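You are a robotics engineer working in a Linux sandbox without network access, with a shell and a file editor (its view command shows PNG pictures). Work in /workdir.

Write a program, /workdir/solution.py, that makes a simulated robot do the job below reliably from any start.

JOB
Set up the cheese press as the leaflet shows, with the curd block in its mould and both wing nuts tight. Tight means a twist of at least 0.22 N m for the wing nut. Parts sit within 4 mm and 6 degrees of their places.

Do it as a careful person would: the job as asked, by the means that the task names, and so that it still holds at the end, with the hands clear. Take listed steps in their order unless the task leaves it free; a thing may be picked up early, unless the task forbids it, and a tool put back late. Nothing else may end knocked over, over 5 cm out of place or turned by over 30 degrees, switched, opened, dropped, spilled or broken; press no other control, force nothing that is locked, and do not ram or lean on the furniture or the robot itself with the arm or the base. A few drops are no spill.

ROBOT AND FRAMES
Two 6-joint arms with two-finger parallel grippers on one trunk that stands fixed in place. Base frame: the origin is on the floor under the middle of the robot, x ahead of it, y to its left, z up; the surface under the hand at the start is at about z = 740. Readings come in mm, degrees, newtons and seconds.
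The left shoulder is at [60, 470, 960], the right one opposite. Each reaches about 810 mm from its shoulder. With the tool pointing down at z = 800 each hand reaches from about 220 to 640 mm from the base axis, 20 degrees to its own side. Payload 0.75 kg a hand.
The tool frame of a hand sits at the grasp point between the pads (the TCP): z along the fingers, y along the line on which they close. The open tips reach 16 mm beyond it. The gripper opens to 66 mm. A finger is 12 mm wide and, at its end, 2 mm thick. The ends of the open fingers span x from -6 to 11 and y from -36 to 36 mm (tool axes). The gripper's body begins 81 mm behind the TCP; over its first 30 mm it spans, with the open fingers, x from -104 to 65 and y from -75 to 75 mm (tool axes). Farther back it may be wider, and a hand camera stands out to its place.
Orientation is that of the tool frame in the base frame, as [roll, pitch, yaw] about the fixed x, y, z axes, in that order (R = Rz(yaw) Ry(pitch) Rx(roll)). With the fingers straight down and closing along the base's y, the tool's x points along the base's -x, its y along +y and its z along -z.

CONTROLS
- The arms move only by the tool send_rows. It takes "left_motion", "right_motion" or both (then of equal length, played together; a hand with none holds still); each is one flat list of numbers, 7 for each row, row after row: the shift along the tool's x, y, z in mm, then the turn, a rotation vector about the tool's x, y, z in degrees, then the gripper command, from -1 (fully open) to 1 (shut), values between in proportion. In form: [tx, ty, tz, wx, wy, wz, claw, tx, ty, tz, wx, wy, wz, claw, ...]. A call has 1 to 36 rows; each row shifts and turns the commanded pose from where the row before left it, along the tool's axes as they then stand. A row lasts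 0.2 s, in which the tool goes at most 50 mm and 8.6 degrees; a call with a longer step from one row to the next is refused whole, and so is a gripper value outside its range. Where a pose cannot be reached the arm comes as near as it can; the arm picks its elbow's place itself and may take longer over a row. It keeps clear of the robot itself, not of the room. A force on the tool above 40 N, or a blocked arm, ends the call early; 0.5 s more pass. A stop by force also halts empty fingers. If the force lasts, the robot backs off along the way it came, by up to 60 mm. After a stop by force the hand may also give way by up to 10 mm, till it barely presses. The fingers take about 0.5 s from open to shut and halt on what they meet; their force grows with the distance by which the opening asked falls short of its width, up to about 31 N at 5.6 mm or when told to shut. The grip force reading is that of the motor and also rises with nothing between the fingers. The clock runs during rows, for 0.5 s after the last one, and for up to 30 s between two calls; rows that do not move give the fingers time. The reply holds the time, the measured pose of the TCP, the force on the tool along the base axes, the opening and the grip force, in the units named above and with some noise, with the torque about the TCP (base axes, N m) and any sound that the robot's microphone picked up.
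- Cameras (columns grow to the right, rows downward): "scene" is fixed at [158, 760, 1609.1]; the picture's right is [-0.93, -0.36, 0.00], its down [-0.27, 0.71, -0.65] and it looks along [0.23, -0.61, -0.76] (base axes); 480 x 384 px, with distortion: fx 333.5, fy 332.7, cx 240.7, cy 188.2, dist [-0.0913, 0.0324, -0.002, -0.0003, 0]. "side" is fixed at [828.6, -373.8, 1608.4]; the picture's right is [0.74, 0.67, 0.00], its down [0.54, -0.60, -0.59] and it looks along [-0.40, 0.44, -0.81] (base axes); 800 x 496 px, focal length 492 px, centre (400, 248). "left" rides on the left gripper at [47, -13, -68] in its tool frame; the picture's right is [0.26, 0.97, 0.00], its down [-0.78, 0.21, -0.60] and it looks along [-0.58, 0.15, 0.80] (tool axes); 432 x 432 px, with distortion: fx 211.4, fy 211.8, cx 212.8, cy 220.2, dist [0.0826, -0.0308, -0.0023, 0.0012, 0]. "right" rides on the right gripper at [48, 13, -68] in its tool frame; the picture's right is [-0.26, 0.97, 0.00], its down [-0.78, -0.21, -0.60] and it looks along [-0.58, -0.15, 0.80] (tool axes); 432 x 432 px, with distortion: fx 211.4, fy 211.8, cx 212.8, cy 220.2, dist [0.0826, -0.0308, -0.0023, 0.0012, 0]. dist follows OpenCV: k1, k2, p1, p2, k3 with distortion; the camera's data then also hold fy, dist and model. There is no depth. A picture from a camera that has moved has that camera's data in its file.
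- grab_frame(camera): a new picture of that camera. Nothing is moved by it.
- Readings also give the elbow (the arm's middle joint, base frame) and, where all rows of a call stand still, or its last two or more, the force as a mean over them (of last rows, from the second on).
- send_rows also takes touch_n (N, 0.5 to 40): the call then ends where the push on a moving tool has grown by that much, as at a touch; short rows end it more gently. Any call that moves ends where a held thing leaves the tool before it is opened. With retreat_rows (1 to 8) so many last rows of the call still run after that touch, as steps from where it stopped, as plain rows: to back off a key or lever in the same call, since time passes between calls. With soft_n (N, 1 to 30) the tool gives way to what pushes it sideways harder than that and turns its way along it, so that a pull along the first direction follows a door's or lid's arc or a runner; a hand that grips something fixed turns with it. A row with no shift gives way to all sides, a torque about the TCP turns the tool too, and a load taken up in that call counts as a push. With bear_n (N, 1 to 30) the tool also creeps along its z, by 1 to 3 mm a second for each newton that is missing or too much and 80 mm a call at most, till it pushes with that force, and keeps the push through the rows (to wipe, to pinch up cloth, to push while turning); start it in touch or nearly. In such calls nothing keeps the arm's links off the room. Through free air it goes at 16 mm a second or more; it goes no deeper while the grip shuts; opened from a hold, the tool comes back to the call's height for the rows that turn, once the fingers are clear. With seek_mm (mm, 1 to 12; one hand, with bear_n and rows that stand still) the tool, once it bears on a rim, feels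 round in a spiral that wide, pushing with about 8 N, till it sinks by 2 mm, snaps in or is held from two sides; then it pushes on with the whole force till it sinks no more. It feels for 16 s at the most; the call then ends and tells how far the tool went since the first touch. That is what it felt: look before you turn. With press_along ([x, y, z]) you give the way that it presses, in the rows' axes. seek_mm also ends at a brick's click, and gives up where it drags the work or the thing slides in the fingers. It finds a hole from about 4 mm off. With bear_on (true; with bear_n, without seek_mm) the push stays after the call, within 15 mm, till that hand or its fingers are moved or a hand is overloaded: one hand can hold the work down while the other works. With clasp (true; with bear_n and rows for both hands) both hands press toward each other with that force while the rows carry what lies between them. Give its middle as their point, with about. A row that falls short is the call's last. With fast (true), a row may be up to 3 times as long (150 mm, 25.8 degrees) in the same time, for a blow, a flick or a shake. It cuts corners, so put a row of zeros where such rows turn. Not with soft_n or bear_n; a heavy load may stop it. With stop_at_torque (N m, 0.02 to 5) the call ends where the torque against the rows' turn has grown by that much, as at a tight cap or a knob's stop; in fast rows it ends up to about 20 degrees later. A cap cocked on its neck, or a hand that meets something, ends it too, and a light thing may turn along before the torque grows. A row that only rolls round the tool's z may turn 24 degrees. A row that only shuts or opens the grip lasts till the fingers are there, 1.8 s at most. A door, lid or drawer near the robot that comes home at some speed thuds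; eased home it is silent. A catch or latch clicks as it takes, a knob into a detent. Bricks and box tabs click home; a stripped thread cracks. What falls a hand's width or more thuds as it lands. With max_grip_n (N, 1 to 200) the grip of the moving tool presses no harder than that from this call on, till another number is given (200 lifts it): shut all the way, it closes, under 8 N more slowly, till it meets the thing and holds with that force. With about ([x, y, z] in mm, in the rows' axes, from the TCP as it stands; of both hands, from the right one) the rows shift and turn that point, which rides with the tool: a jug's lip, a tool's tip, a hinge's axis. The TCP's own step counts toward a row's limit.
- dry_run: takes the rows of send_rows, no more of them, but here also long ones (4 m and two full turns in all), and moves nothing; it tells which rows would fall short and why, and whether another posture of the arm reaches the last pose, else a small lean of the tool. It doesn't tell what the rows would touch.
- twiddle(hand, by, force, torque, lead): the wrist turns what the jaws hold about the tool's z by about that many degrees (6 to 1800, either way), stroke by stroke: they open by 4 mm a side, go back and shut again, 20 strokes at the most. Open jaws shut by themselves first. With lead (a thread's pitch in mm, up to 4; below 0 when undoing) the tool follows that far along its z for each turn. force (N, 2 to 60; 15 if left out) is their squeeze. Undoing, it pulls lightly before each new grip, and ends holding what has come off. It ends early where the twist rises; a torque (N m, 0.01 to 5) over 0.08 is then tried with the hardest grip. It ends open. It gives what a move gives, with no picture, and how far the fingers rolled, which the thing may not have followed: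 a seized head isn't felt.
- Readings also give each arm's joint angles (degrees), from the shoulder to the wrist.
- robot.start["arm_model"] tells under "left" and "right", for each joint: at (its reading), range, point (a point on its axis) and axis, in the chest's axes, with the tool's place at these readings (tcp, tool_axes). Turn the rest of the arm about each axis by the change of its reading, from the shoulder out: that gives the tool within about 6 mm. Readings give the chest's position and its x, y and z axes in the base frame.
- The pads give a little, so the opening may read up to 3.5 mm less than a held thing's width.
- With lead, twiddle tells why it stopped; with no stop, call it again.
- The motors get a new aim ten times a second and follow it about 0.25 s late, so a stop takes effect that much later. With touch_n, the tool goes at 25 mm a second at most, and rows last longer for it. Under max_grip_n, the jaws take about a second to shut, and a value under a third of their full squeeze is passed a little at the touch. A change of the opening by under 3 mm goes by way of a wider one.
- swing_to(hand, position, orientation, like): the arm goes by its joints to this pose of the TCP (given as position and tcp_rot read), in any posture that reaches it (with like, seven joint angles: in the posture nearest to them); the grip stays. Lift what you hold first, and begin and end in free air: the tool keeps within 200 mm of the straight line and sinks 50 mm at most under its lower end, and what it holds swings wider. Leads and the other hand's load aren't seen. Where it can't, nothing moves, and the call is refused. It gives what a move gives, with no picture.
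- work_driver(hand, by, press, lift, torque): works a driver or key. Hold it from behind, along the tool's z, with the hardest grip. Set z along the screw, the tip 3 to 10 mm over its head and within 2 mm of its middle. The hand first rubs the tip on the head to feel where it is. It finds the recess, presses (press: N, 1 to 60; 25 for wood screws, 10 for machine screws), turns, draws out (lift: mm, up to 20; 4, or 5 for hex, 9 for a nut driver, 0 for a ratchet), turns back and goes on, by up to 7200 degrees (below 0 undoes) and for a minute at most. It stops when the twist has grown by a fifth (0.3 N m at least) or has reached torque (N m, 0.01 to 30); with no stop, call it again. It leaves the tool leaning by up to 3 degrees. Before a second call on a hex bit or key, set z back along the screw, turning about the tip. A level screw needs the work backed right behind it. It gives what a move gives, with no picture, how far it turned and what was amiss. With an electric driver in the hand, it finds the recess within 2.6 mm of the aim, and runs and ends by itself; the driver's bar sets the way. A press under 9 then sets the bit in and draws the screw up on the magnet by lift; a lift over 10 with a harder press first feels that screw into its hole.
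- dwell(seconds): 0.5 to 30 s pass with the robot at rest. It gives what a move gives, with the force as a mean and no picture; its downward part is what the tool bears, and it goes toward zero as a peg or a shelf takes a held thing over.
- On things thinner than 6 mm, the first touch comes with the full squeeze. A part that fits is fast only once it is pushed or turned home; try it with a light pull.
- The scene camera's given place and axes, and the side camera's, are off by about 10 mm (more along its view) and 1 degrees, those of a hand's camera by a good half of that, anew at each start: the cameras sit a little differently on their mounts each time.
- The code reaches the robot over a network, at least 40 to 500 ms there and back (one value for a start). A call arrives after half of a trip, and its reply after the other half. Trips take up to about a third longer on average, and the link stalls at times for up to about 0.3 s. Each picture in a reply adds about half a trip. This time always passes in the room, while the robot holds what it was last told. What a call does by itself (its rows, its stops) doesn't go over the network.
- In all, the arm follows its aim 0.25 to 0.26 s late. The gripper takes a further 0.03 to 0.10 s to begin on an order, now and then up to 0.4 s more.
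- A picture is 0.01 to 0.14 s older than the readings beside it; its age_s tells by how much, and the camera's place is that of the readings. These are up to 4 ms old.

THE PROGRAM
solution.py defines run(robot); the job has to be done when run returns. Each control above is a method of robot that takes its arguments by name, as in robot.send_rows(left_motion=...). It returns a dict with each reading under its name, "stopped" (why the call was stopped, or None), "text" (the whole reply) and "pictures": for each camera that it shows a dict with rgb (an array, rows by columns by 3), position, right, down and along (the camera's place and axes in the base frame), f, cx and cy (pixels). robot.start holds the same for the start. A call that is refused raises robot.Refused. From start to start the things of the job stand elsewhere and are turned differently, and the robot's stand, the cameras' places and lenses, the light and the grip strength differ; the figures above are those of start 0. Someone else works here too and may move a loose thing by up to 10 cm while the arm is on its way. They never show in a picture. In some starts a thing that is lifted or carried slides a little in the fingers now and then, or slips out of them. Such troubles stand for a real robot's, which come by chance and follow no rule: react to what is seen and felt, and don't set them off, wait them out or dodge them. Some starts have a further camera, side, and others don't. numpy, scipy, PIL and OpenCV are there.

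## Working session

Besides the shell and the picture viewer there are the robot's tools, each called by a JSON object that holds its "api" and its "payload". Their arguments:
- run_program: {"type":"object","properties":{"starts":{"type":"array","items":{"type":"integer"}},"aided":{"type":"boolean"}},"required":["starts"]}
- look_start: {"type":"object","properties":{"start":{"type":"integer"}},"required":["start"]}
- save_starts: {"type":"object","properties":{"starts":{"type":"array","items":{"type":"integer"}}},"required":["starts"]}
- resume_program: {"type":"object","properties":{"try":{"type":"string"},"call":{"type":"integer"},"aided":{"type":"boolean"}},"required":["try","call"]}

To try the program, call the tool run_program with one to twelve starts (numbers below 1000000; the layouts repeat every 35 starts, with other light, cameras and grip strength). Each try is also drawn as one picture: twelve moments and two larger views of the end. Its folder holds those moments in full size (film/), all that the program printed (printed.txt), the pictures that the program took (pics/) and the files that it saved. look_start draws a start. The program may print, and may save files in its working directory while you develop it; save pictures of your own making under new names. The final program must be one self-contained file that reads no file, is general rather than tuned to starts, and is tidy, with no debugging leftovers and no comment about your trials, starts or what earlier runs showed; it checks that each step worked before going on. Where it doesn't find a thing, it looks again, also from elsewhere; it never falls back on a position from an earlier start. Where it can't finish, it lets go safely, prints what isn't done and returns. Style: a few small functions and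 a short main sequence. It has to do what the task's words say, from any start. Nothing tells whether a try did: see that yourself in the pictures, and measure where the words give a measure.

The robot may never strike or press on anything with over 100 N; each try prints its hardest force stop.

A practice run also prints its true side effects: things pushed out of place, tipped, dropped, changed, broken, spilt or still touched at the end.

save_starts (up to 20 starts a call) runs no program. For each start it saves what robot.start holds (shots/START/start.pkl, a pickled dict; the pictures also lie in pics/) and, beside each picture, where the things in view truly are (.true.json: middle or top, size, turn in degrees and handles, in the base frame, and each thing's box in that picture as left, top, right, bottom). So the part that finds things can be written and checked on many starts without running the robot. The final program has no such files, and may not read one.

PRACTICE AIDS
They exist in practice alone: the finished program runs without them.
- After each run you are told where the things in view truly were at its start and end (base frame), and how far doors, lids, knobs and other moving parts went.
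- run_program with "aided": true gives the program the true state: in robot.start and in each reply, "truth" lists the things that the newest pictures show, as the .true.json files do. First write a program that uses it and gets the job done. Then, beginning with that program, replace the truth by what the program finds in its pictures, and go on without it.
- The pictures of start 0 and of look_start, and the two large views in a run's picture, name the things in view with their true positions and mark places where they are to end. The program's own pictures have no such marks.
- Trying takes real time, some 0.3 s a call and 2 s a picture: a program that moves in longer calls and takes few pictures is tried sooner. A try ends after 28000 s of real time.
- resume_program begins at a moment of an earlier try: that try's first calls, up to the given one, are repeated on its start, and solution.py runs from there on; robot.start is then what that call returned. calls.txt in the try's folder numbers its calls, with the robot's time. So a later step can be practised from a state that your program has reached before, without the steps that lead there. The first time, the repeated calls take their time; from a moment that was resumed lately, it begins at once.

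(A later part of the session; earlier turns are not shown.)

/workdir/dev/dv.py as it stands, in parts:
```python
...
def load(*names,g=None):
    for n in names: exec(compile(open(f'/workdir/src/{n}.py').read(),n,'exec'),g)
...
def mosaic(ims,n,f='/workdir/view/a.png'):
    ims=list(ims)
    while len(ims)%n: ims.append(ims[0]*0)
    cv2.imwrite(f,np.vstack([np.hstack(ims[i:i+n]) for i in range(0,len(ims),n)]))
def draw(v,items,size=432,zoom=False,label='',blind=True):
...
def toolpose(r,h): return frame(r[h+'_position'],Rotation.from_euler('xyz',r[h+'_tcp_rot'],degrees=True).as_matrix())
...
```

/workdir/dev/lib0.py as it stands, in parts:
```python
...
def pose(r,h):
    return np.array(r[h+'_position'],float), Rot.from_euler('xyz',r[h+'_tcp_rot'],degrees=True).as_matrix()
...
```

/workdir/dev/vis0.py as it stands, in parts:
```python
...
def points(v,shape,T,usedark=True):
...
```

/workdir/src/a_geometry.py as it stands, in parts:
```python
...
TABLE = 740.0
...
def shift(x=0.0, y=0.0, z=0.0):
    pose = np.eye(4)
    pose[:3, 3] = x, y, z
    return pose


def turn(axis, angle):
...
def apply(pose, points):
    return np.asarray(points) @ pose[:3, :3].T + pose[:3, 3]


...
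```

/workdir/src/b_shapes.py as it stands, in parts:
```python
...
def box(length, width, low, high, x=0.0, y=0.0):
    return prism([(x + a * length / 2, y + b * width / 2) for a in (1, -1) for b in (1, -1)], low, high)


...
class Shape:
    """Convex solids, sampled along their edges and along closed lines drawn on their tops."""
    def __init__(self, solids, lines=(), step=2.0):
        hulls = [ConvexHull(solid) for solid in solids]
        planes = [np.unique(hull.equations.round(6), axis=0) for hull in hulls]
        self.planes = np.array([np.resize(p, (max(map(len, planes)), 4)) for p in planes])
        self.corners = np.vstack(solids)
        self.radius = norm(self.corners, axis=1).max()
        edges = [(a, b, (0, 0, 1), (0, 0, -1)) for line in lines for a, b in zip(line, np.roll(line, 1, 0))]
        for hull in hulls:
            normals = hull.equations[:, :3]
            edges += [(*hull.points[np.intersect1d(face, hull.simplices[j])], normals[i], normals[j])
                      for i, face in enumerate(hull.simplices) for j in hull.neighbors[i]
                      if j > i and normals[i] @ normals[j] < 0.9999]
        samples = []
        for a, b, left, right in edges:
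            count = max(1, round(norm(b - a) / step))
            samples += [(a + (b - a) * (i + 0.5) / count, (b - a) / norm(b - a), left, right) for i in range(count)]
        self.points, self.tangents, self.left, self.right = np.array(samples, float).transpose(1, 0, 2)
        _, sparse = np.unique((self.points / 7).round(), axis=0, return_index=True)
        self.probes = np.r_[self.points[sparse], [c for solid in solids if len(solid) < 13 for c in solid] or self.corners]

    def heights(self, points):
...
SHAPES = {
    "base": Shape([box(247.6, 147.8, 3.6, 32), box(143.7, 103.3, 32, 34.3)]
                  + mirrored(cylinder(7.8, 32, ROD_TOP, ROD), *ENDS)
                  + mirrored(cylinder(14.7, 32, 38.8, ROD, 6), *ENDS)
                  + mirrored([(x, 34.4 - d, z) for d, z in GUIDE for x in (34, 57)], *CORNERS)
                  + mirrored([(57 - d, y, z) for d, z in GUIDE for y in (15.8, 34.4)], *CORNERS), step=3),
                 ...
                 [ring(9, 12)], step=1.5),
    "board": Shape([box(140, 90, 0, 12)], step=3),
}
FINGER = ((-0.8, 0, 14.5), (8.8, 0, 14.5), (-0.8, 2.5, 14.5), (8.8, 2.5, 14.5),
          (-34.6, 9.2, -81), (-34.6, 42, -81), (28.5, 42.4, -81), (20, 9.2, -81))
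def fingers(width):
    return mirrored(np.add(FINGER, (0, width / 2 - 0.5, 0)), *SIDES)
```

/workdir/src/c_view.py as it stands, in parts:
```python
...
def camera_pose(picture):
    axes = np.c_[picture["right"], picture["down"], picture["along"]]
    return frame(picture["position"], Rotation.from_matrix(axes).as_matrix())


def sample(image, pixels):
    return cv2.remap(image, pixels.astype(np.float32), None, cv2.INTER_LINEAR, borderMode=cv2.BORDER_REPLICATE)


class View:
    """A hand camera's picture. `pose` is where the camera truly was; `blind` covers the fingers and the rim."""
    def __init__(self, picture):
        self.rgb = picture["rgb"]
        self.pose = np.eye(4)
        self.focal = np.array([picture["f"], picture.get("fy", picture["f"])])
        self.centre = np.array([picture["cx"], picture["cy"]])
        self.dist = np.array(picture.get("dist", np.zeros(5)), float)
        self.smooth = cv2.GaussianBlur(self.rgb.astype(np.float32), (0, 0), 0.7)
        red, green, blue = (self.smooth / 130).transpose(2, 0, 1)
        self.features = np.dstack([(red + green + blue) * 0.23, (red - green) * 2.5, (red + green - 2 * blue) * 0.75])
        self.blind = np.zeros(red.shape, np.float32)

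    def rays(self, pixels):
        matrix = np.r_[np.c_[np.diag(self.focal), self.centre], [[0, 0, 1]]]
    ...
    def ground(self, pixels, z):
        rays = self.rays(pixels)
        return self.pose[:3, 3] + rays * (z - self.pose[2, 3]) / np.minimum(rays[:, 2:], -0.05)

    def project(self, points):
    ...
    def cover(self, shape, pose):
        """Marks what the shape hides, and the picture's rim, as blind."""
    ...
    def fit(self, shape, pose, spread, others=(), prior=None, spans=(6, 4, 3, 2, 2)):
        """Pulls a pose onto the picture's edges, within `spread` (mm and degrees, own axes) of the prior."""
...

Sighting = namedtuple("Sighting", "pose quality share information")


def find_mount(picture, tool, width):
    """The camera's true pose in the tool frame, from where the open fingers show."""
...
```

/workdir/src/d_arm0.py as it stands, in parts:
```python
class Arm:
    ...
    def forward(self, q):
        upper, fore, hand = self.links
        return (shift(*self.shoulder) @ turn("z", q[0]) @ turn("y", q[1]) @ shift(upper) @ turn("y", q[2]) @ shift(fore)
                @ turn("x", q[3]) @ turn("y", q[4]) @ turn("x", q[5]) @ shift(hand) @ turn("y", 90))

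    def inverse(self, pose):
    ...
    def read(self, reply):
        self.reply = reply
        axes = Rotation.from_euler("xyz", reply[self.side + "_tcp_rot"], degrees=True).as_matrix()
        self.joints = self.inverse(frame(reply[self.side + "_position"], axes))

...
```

View /workdir/view/a.png

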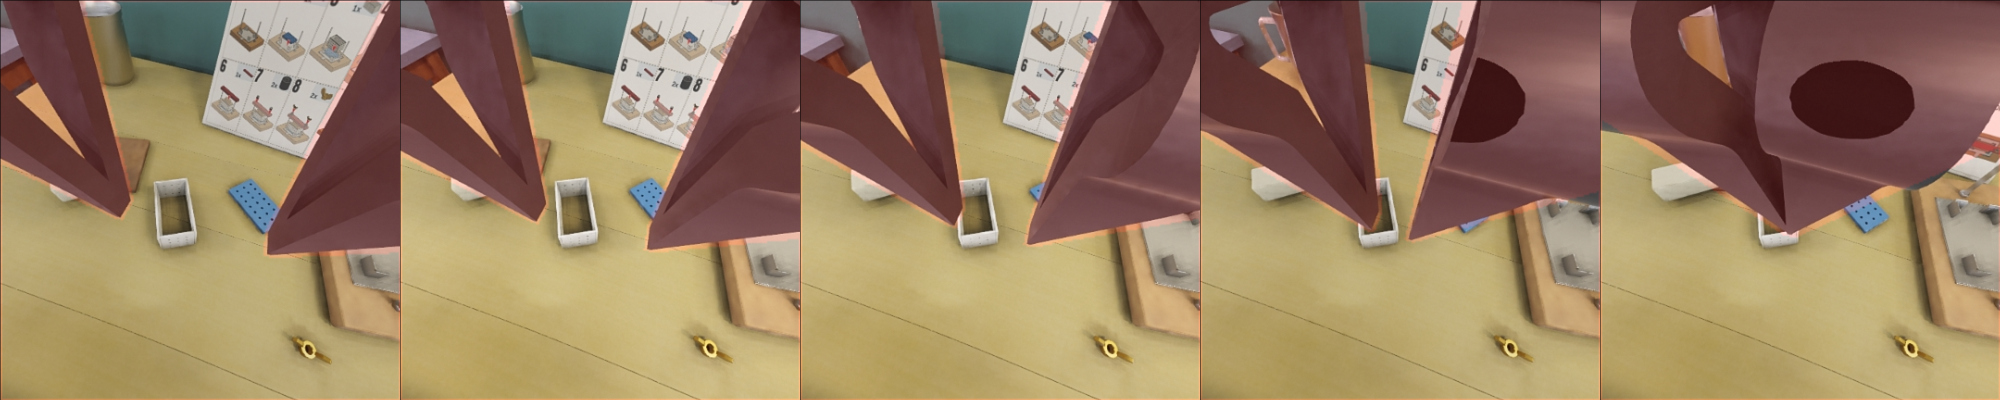

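```bash
cd /workdir; python3 - <<'E'
s=open('dev/u2.py').read().split('\n')
s=[l for l in s if 'matplotlib' not in l and 'plt.' not in l and 'a.scatter' not in l and l]
s.insert(2,'ims=[]')
s+=["        X=np.vstack(X); im=np.zeros((420,380,3),np.uint8); im[::40]=im[:,::40]=50; im[200]=im[:,160]=110; im[np.clip(200-X[:,1]*200,0,419).astype(int),np.clip(160+X[:,0]*200,0,379).astype(int)]=np.vstack(C)[:,::-1]; ims.append(im)","mosaic(ims[:2]+ims[4:10]+ims[12:],4)"]
open('dev/u2.py','w').write('\n'.join(s))
E
python3 dev/u2.py
```

```text
4 left [0.07 0.36 5.06] [0.   0.01 0.05]
4 right [0.1  0.37 5.01] [0.01 0.02 0.08]
7 left [0.06 0.36 5.04] [0.01 0.02 0.04]
7 right [0.07 0.39 5.07] [0.01 0.02 0.05]
12 left [0.07 0.35 5.05] [0.   0.01 0.09]
12 right [0.07 0.34 5.05] [0.   0.01 0.08]
16 left [0.1  0.37 5.02] [0.   0.01 0.07]
16 right [0.07 0.33 5.04] [0.   0.01 0.06]
18 left [0.08 0.38 5.15] [0.01 0.02 0.06]
18 right [0.07 0.38 5.17] [0.01 0.02 0.12]
19 left [0.09 0.38 5.04] [0.   0.01 0.06]
19 right [0.07 0.38 5.06] [0.   0.01 0.05]
20 left [0.13 0.4  4.98] [0.   0.01 0.06]
20 right [0.1  0.39 5.03] [0.01 0.02 0.09]
29 left [0.08 0.37 5.17] [0.01 0.02 0.06]
29 right [0.06 0.35 5.11] [0.01 0.02 0.04]
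```

View /workdir/view/a.png

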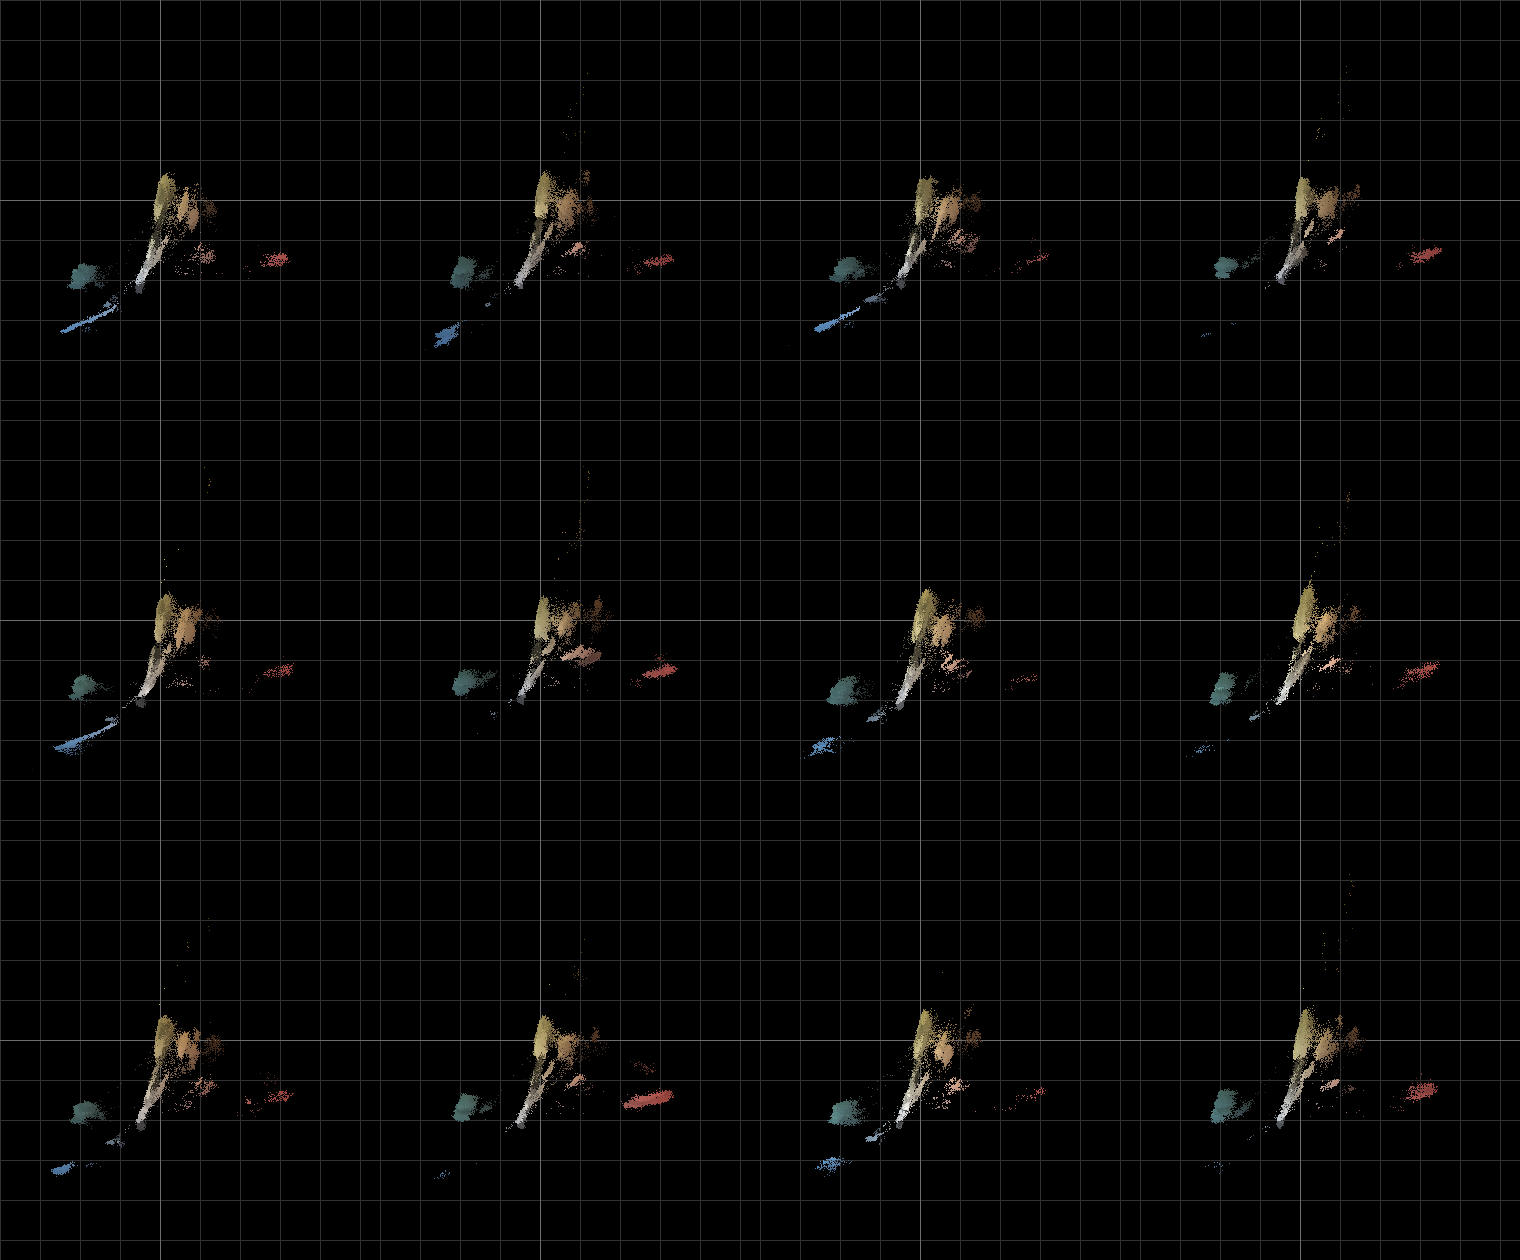

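```bash
cd /workdir; python3 - <<'E'
s=open('src/b_shapes.py').read()
s=s.replace('''        self.probes = np.r_[self.points[sparse], [c for solid in solids if len(solid) < 13 for c in solid] or self.corners]
''','''        self.probes = np.r_[self.points[sparse], self.corners]
''')
s=s.replace('''    "board": Shape([box(140, 90, 0, 12)], step=3),
''','''    "board": Shape([box(140, 90, 0, 12)], step=3),
    "leaflet": Shape([[(x, y + d, z) for x in (210, -210) for y, z in ((-96, 2), (39, 265)) for d in (0, 2)]], step=8),
''').replace("        hulls = [ConvexHull(solid) for solid in solids]\n","        hulls = [ConvexHull(solid) for solid in solids]\n")
open('src/b_shapes.py','w').write(s)
s=open('src/c_view.py').read()
s=s.replace('''

Sighting = namedtuple''','''
    def colour(self, name):
        """Where the picture has this colour, judged against the table's."""
        red, green, blue = np.log(self.smooth + 8).transpose(2, 0, 1)
        tints = np.array([red - green, green - blue, green])
        table = (abs(tints[0] - 0.07) < 0.1) & (abs(tints[1] - 0.45) < 0.2) & (self.blind == 0)
        tints -= np.median(tints[:, table] if table.any() else tints.reshape(3, -1), axis=1)[:, None, None]
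        return (COLOURS[name](*tints) & (self.blind == 0)).astype(np.float32)

    def guesses(self, kind, z, allowed, count):
        """Level poses at which the shape best fills a patch of its colour."""
        shape, mask = SHAPES[kind], self.colour(COLOUR_OF[kind])
        grain = max(shape.radius / 20, 1.5)
        pitch = max(round(grain * self.focal[0] / (self.pose[2, 3] - z) * 0.8), 1)
        patches = cv2.morphologyEx(mask, cv2.MORPH_CLOSE, np.ones((8 * pitch + 1,) * 2))
        seeds = np.argwhere(patches[::pitch, ::pitch])[:, ::-1] * pitch
        if not len(seeds):
            return []
        usable = np.flatnonzero(shape.points[:, 2] <= (31.9 if kind == "base" else np.inf))
        index = usable[np.linspace(0, len(usable) - 1, 60).astype(int)]
        spots = self.ground(seeds, z + shape.points[index, 2].mean())
        spots[:, 2] = z
        spots = spots[allowed(spots)]
        if not len(spots):
            return []
        outward = shape.left[index] + shape.right[index]
        outward *= grain / (norm(outward, axis=1, keepdims=True) + 1e-9)
        probes = np.r_[shape.points[index] - 0.6 * outward, shape.points[index] + 1.4 * outward]
        signs = cv2.GaussianBlur((2 * mask - 1) * (1 - self.blind), (0, 0), pitch * 0.6)
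        yaws = {"sleeve": [0], "leaflet": range(-120, -59, 4)}.get(kind, range(0, 180, 9))
        scores = np.array([sample(signs, self.project(spots[:, None] + apply(turn("z", yaw), probes)))
                           @ np.repeat([1 / 60, -0.5 / 60], 60) for yaw in yaws])
        poses = []
        while len(poses) < count and scores.max() > 0.3:
            i, j = np.unravel_index(scores.argmax(), scores.shape)
            poses.append(shift(*spots[j]) @ turn("z", yaws[i]))
            scores[:, norm(spots - spots[j], axis=1) < shape.radius / 3] = 0
        return poses


COLOURS = {
    "red": lambda a, b, light: a > 0.35,
    "blue": lambda a, b, light: (a < -0.17) & (b < -0.48),
    "brass": lambda a, b, light: b + 1.5 * a > 0.27 + 9 * np.maximum(0.05 - b, 0),
    "wood": lambda a, b, light: (a - 0.15 * b > 0.07) & (a < 0.35) & (abs(b) < 0.22),
    "white": lambda a, b, light: (b < -0.17) & (abs(a + 0.05) < 0.12) & (light > -0.45),
    "grey": lambda a, b, light: (b < -0.24) & (abs(a + 0.08) < 0.12) & (light < -0.35),
}
COLOUR_OF = {"leaflet": "white", "base": "wood", "bar": "red", "board": "wood", "mould": "white",
             "curd": "white", "grid": "blue", "block": "wood", "nut": "brass", "sleeve": "grey"}
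Sighting = namedtuple''')
open('src/c_view.py','w').write(s)
E
cat > dev/u3.py <<'E'
import sys; sys.path.insert(0,'dev')
from dv import *
load('d_arm0',g=globals())
def views(s,run='008'):
    st,log,srv,sc=pickle.load(open(f'runs/{run}_start{s}/log.pkl','rb'))
    class R: start=st
    A={h:Arm(R,h) for h in ('left','right')}; V=[]; F=Shape(fingers(66))
    for h,a in A.items():
        T=toolpose(st,h); a.mount=find_mount(st['pictures'][h],T,66); a.nominal=inv(T)@camera_pose(st['pictures'][h])
    for h,q,r,g in log:
        a=A[h]; p=g['pictures'][h]; v=View(p); v.pose=a.mount; v.cover(F,np.eye(4)); v.arm=a; v.joints=a.inverse(camera_pose(p)@inv(a.nominal))
        v.pose=a.forward(v.joints)@a.mount; V.append(v)
    return A,V
if __name__=='__main__':
    s=int(sys.argv[1]); A,V=views(s); ims=[]
    allowed=lambda p:(abs(p[:,0]-510)<310)&(abs(p[:,1])<640)
    for n,v in enumerate(V):
        items=[];out=[];t=time.time()
        for kind in COLOUR_OF:
            S=[v.fit(SHAPES[kind],g,(15,15,15,4,4,6),spans=(8,6,4,3,2,2)) for g in v.guesses(kind,TABLE,allowed,3)]
            for x in S:
                if x.quality>.3:
                    out.append(f'{kind} {x.pose[0,3]:.0f},{x.pose[1,3]:.0f} q{x.quality:.2f} s{x.share:.2f}')
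                    if x.quality>.5: items.append((SHAPES[kind],x.pose,(0,255,0)))
        print(n,round(time.time()-t,1),' | '.join(out)); ims.append(draw(v,items,blind=False))
    mosaic(ims,4)
E
python3 dev/u3.py 7
```

```text
0 2.3 board 488,465 q0.71 s0.80 | board 517,441 q0.36 s0.60 | board 468,442 q0.53 s0.70 | mould 409,314 q0.62 s0.81 | curd 402,316 q0.49 s0.91 | curd 426,280 q0.52 s1.00 | curd 394,284 q0.33 s1.00
1 3.9 leaflet 750,194 q0.86 s0.27 | board 543,146 q0.56 s0.63 | board 513,148 q0.59 s0.60 | mould 716,357 q0.31 s1.00 | curd 511,263 q0.61 s1.00 | curd 645,369 q0.58 s1.00 | curd 532,275 q0.47 s1.00 | block 549,168 q0.37 s1.00 | nut 352,179 q0.73 s1.00
2 6.2 leaflet 723,171 q0.99 s0.30 | board 467,454 q0.40 s0.56 | board 431,460 q0.48 s0.50 | board 514,189 q0.63 s0.58 | mould 478,43 q0.49 s1.00 | mould 643,97 q0.42 s1.00 | mould 670,185 q0.33 s1.00 | curd 472,38 q0.36 s1.00 | curd 518,33 q0.35 s1.00 | curd 362,260 q0.58 s1.00 | block 475,-30 q0.33 s1.00 | block 474,-30 q0.33 s1.00 | nut 400,-224 q0.77 s0.75 | nut 339,175 q0.53 s1.00 | nut 402,-240 q0.38 s1.00
3 12.4 leaflet 716,172 q0.87 s0.38 | bar 735,-232 q0.91 s1.00 | bar 739,-268 q0.84 s1.00 | bar 734,-186 q0.66 s1.00 | curd 497,15 q0.39 s1.00 | curd 516,84 q0.36 s1.00 | nut 399,-223 q0.70 s1.00 | nut 400,-252 q0.58 s1.00 | nut 400,-214 q0.37 s1.00 | sleeve 544,125 q0.36 s1.00
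4 15.8 leaflet 742,166 q0.52 s0.29 | board 476,455 q0.63 s1.00 | board 508,150 q0.55 s0.93 | board 451,477 q0.40 s0.78 | mould 672,191 q0.32 s1.00 | curd 544,275 q0.91 s1.00 | curd 548,276 q0.65 s1.00 | curd 481,89 q0.41 s1.00 | block 530,170 q0.32 s1.00 | sleeve 797,256 q0.40 s1.00
5 8.8 leaflet 776,196 q0.80 s0.29 | board 483,461 q0.63 s1.00 | board 454,463 q0.40 s1.00 | board 485,126 q0.60 s0.51 | mould 792,345 q0.35 s1.00 | mould 701,340 q0.40 s1.00 | curd 642,344 q0.45 s1.00 | curd 810,375 q0.41 s1.00 | grid 549,336 q0.88 s0.91 | nut 357,182 q0.71 s1.00
6 0.6 block 642,-638 q0.38 s1.00
7 1.0 bar 707,-164 q0.96 s1.00 | bar 724,-102 q0.67 s0.88 | bar 727,-184 q0.75 s1.00 | block 538,-267 q0.56 s1.00 | block 520,-271 q0.36 s1.00 | block 556,-272 q0.53 s1.00 | nut 395,-173 q0.64 s1.00 | sleeve 464,-143 q0.77 s1.00
8 4.1 leaflet 745,227 q0.99 s0.36 | bar 722,-165 q0.98 s1.00 | bar 733,-224 q0.66 s0.86 | bar 715,-98 q0.63 s1.00 | board 501,28 q0.47 s1.00 | board 481,27 q0.44 s1.00 | mould 632,147 q0.39 s0.95 | mould 653,99 q0.56 s1.00 | curd 665,54 q0.54 s1.00 | curd 518,89 q0.35 s0.98 | curd 694,34 q0.75 s1.00 | block 520,6 q0.32 s1.00 | block 464,4 q0.45 s1.00 | nut 332,219 q0.65 s0.76 | nut 321,230 q0.49 s0.70 | nut 318,215 q0.46 s0.81
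9 5.7 leaflet 718,216 q0.53 s0.98 | leaflet 774,385 q0.39 s1.00 | leaflet 796,495 q0.41 s1.00 | bar 736,-268 q0.75 s0.44 | bar 728,-168 q0.88 s0.43 | bar 729,-206 q0.96 s0.37 | board 489,26 q0.45 s1.00 | mould 663,55 q0.57 s1.00 | mould 772,81 q0.63 s1.00 | curd 648,219 q0.35 s1.00 | curd 623,332 q0.32 s1.00 | nut 332,212 q0.73 s0.90 | nut 346,207 q0.51 s0.84 | nut 319,215 q0.49 s0.68 | sleeve 411,-79 q0.92 s1.00 | sleeve 469,-152 q0.70 s1.00
10 6.7 base 552,51 q0.31 s0.20 | bar 709,-174 q0.99 s0.94 | bar 717,-151 q0.86 s0.85 | bar 714,-97 q0.82 s0.63 | block 539,-279 q0.53 s1.00 | nut 395,-185 q0.89 s1.00 | sleeve 463,-155 q0.92 s1.00 | sleeve 404,-80 q0.68 s0.51
11 2.6 bar 706,-172 q0.94 s0.50 | nut 388,-183 q0.58 s0.77 | nut 388,-178 q0.38 s0.56 | sleeve 456,-152 q0.81 s0.69
```

View /workdir/view/a.png

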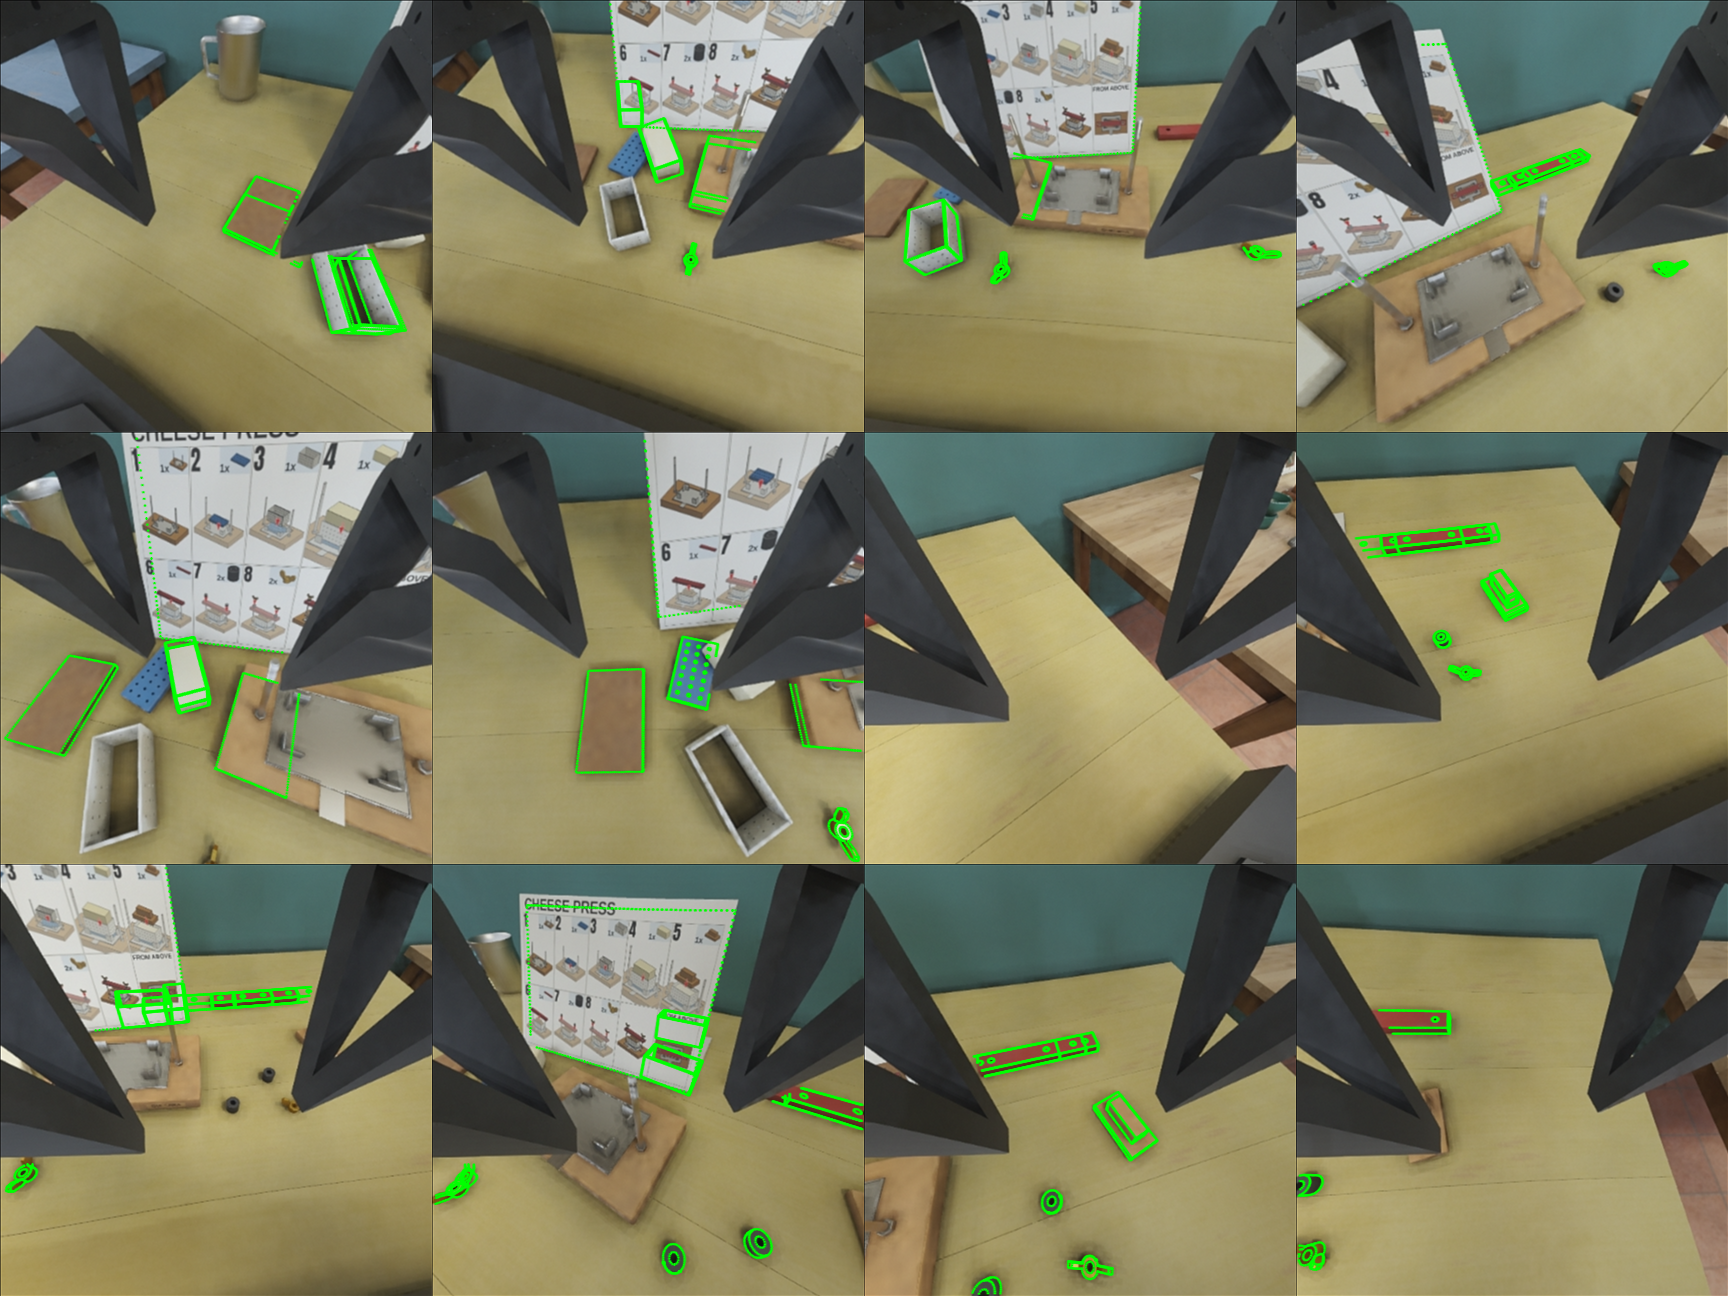

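```bash
cd /workdir; python3 - <<'E'
s=open('src/b_shapes.py').read()
s=s.replace("        self.corners = np.vstack(solids)\n","        self.solids = solids\n        self.corners = np.vstack(solids)\n")
open('src/b_shapes.py','w').write(s)
s=open('src/c_view.py').read()
a=s.index("    def colour(self, name):"); b=s.index("COLOURS = {")
s=s[:a]+'''    def mask(self, kind):
        """Where the picture has the colours of this kind of part, judged against the table's colour."""
        if self.tints is None:
            red, green, blue = np.log(self.smooth + 8).transpose(2, 0, 1)
            tints = np.array([red - green, green - blue, green])
            table = (abs(tints[0] - 0.07) < 0.1) & (abs(tints[1] - 0.45) < 0.2) & (self.blind == 0)
            self.tints = tints - np.median(tints[:, table | ~table.any()], axis=1)[:, None, None]
        hits = np.any([colour(*self.tints) for colour in COLOURS[kind]], axis=0)
        return (hits & (self.blind == 0)).astype(np.uint8)

    def silhouette(self, shape, pose):
        image = np.zeros(self.blind.shape, np.uint8)
        for solid in shape.solids:
            pixels = np.clip(self.project(apply(pose, solid)), -2000, 2000)
            cv2.fillConvexPoly(image, cv2.convexHull((pixels * 4).round().astype(np.int32)), 1, shift=2)
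        return image

    def agreement(self, kind, pose, others=()):
        """The share of the part's silhouette that has its colour, less the share just around it."""
        clear, mask = self.blind == 0, self.mask(kind)
        inside = self.silhouette(SHAPES[kind], pose)
        around = cv2.dilate(inside, np.ones((9, 9))) > cv2.dilate(inside, np.ones((3, 3)))
        for other, place in others:
            clear &= (self.silhouette(other, place) == 0) | (inside & mask > 0)
        inside = cv2.erode(inside, np.ones((2, 2))) > 0
        return mask[inside & clear].sum() / ((inside & clear).sum() + 1) - mask[around & clear].sum() / ((around & clear).sum() + 1)

    def guesses(self, kind, z, taken, count):
        """Level poses at which the part best fills a patch of its colour, away from the `taken` pixels."""
        shape, mask = SHAPES[kind], self.mask(kind)
        grain = max(shape.radius / 20, 1.5)
        scale = self.focal[0] / (self.pose[2, 3] - z)
        pitch = max(round(grain * scale * 0.8), 2)
        patches = np.zeros_like(mask)
        for contour in cv2.findContours(mask & ~taken, cv2.RETR_EXTERNAL, cv2.CHAIN_APPROX_SIMPLE)[0]:
            if 0.03 < cv2.contourArea(contour) / (shape.radius * scale) ** 2 < (12 if shape.radius < 40 else np.inf):
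                cv2.fillConvexPoly(patches, cv2.convexHull(contour), 1)
        seeds = np.argwhere(patches[::pitch, ::pitch])[:, ::-1] * pitch
        usable = np.flatnonzero(shape.points[:, 2] < (32.1 if kind == "base" else np.inf))
        usable = usable[abs(shape.points[usable, :2]).max(1) > (73 if kind == "base" else 0)]
        index = usable[np.linspace(0, len(usable) - 1, 60).astype(int)]
        spots = self.ground(np.r_[seeds, [self.centre]], z + shape.points[index, 2].mean())[:-1] * (1, 1, 0) + (0, 0, z)
        spots = spots[(spots[:, 0] > 200) & (spots[:, 0] < 860) & (abs(spots[:, 1]) < 650)][:20000]
        if not len(spots):
            return []
        outward = shape.left[index] + shape.right[index]
        outward *= grain / (norm(outward, axis=1, keepdims=True) + 1e-9)
        probes = np.r_[shape.points[index] - 0.5 * outward, shape.points[index] + 1.5 * outward]
        signs = cv2.GaussianBlur((2.0 * mask - 1).astype(np.float32) * (1 - self.blind), (0, 0), pitch * 0.5)
        yaws = {"sleeve": [0], "leaflet": range(-120, -59, 4)}.get(kind, range(0, 180, 9))
        scores = np.array([sample(signs, self.project(spots[:, None] + apply(turn("z", yaw), probes)))
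                           @ np.repeat([1 / 60, -0.6 / 60], 60) for yaw in yaws])
        poses = []
        while len(poses) < count and scores.max() > 0.2:
            i, j = np.unravel_index(scores.argmax(), scores.shape)
            poses.append(shift(*spots[j]) @ turn("z", yaws[i]))
            scores[:, norm(spots - spots[j], axis=1) < max(shape.radius / 3, 18)] = 0
        return poses


def red(a, b, light):
    return a > 0.35


def blue(a, b, light):
    return (a < -0.17) & (b < -0.48)


def brass(a, b, light):
    return (b + 1.5 * a > 0.3) & (b > 0.08)


def wood(a, b, light):
    return (a - 0.15 * b > 0.07) & (a < 0.35) & (abs(b) < 0.22)


def white(a, b, light):
    return (b < -0.17) & (abs(a + 0.05) < 0.12) & (light > -0.55)


def grey(a, b, light):
    return (b < -0.24) & (abs(a + 0.08) < 0.12) & (light < -0.35)


COLOURS = {"leaflet": [white], "base": [wood, white], "bar": [red], "board": [wood], "mould": [white],
           "curd": [white], "grid": [blue], "block": [wood], "nut": [brass], "sleeve": [grey]}
'''+s[s.index("Sighting = namedtuple"):]
s=s.replace("        self.blind = np.zeros(red.shape, np.float32)\n","        self.blind = np.zeros(red.shape, np.float32)\n        self.tints = None\n")
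open('src/c_view.py','w').write(s)
s=open('dev/u3.py').read()
s=s[:s.index("    allowed=")]+'''    for n,v in enumerate(V):
        items=[];out=[];t=time.time(); taken=np.zeros((432,432),np.uint8)
        for kind in COLOURS:
            S=[v.fit(SHAPES[kind],g,(15,15,15,4,4,6),spans=(8,6,4,3,2,2) if SHAPES[kind].radius>40 else (4,3,2,2)) for g in v.guesses(kind,TABLE,taken,3)]
            S=sorted([(x.quality*v.agreement(kind,x.pose),x) for x in S],key=lambda t:-t[0])
            for i,(sc,x) in enumerate(S):
                if sc>.15: out.append(f'{kind} {x.pose[0,3]:.0f},{x.pose[1,3]:.0f} {sc:.2f}/{x.quality:.2f}/{x.share:.1f}')
                if sc>.3 and i<1+(kind in('nut','sleeve')): items.append((SHAPES[kind],x.pose,(0,255,0))); taken|=v.silhouette(SHAPES[kind],x.pose)*(kind!='base')
        print(n,round(time.time()-t,1),' | '.join(out)); ims.append(draw(v,items,blind=False))
    mosaic(ims,4)
'''
open('dev/u3.py','w').write(s)
E
python3 dev/u3.py 7
```

```text
0 0.8 board 488,465 0.70/0.71/0.8 | board 517,441 0.23/0.36/0.6 | board 465,465 0.16/0.28/0.9 | mould 409,314 0.57/0.62/0.8 | mould 436,324 0.23/0.33/0.7
1 2.0 leaflet 750,194 0.70/0.86/0.3 | leaflet 647,152 0.31/0.45/0.2 | board 543,146 0.31/0.56/0.6 | board 513,148 0.27/0.59/0.6 | board 567,120 0.24/0.49/0.5 | mould 397,298 0.70/0.72/1.0 | curd 511,263 0.39/0.61/1.0 | curd 532,275 0.20/0.47/1.0 | grid 550,335 0.42/0.52/1.0 | nut 352,179 0.60/0.75/1.0
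2 3.4 leaflet 723,171 0.85/0.99/0.3 | leaflet 569,198 0.18/0.35/0.6 | base 492,61 0.36/0.56/0.9 | board 467,454 0.25/0.40/0.6 | mould 384,289 0.46/0.48/1.0 | mould 478,43 0.34/0.49/1.0 | curd 520,33 0.17/0.34/1.0 | curd 472,38 0.17/0.36/1.0 | block 473,-30 0.23/0.36/1.0 | block 451,393 0.20/0.27/1.0 | block 543,-53 0.16/0.36/1.0 | nut 400,-224 0.74/0.77/0.8 | nut 339,174 0.46/0.53/1.0 | nut 399,-243 0.17/0.40/1.0
3 7.7 leaflet 728,166 0.74/0.87/0.4 | leaflet 861,114 0.27/0.59/0.4 | base 497,62 0.33/0.40/1.0 | bar 735,-232 0.82/0.91/1.0 | bar 739,-268 0.70/0.84/1.0 | bar 734,-186 0.42/0.66/1.0 | board 498,146 0.16/0.38/1.0 | curd 497,15 0.23/0.39/1.0 | curd 504,111 0.21/0.38/1.0 | curd 516,84 0.16/0.36/1.0 | block 461,-39 0.20/0.28/1.0 | block 527,160 0.19/0.31/1.0 | block 493,-37 0.18/0.29/1.0 | nut 399,-223 0.66/0.74/1.0
4 12.7 leaflet 725,325 0.22/0.58/0.2 | leaflet 742,166 0.17/0.52/0.3 | base 504,68 0.47/0.56/0.8 | board 476,455 0.62/0.63/1.0 | board 508,150 0.32/0.55/0.9 | board 451,477 0.20/0.40/0.8 | mould 402,301 0.68/0.72/1.0 | curd 544,275 0.81/0.91/1.0 | curd 548,276 0.39/0.65/1.0 | grid 541,329 0.51/0.67/1.0 | grid 545,339 0.26/0.44/0.8 | block 480,170 0.28/0.38/1.0 | block 495,169 0.25/0.41/1.0 | sleeve 821,260 0.38/0.39/1.0
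5 2.5 leaflet 776,196 0.50/0.80/0.3 | board 483,461 0.61/0.63/1.0 | board 485,126 0.33/0.60/0.5 | board 454,463 0.23/0.40/1.0 | mould 409,307 0.64/0.70/1.0 | curd 658,344 0.23/0.43/1.0 | grid 549,336 0.77/0.88/0.9 | grid 549,312 0.24/0.44/0.6 | grid 516,322 0.19/0.41/0.8 | block 491,183 0.17/0.30/0.9 | nut 357,182 0.46/0.72/1.0
6 0.4 
7 0.3 bar 707,-164 0.88/0.96/1.0 | bar 727,-184 0.60/0.75/1.0 | bar 723,-86 0.44/0.68/0.8 | block 537,-267 0.55/0.56/1.0 | block 548,-268 0.40/0.46/1.0 | block 508,-277 0.18/0.33/1.0 | nut 395,-173 0.57/0.63/1.0 | sleeve 463,-143 0.51/0.76/1.0
8 1.5 leaflet 718,226 0.92/0.98/0.2 | base 484,106 0.46/0.65/0.6 | bar 721,-165 0.88/0.99/1.0 | bar 733,-224 0.45/0.66/0.9 | bar 719,-97 0.35/0.63/1.0 | board 460,53 0.23/0.44/0.8 | board 481,27 0.20/0.44/1.0 | mould 486,94 0.31/0.49/0.8 | curd 459,54 0.22/0.46/1.0 | block 477,3 0.30/0.43/1.0 | block 446,4 0.21/0.41/1.0 | nut 332,219 0.62/0.65/0.8 | nut 406,-164 0.27/0.40/0.8 | sleeve 410,-71 0.52/0.87/1.0
9 7.0 leaflet 718,216 0.23/0.53/1.0 | base 489,96 0.49/0.54/0.7 | bar 730,-208 0.94/0.96/0.4 | bar 728,-168 0.86/0.88/0.4 | bar 735,-264 0.73/0.77/0.4 | board 489,26 0.16/0.45/1.0 | mould 663,55 0.25/0.57/1.0 | mould 783,83 0.17/0.59/1.0 | curd 630,36 0.32/0.50/1.0 | nut 332,212 0.69/0.73/0.9 | nut 315,225 0.16/0.36/0.7 | sleeve 411,-79 0.77/0.92/1.0 | sleeve 469,-152 0.57/0.70/1.0
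10 2.3 base 551,51 0.25/0.30/0.2 | bar 709,-174 0.93/0.99/0.9 | bar 717,-151 0.75/0.86/0.8 | bar 713,-90 0.68/0.82/0.6 | block 537,-274 0.51/0.53/1.0 | block 521,-277 0.28/0.42/1.0 | nut 395,-185 0.76/0.88/1.0 | sleeve 463,-155 0.74/0.91/1.0 | sleeve 404,-80 0.45/0.67/0.5
11 1.1 bar 706,-172 0.90/0.94/0.5 | block 398,-645 0.23/0.32/0.6 | nut 388,-183 0.53/0.55/0.8 | sleeve 456,-152 0.45/0.81/0.7
```

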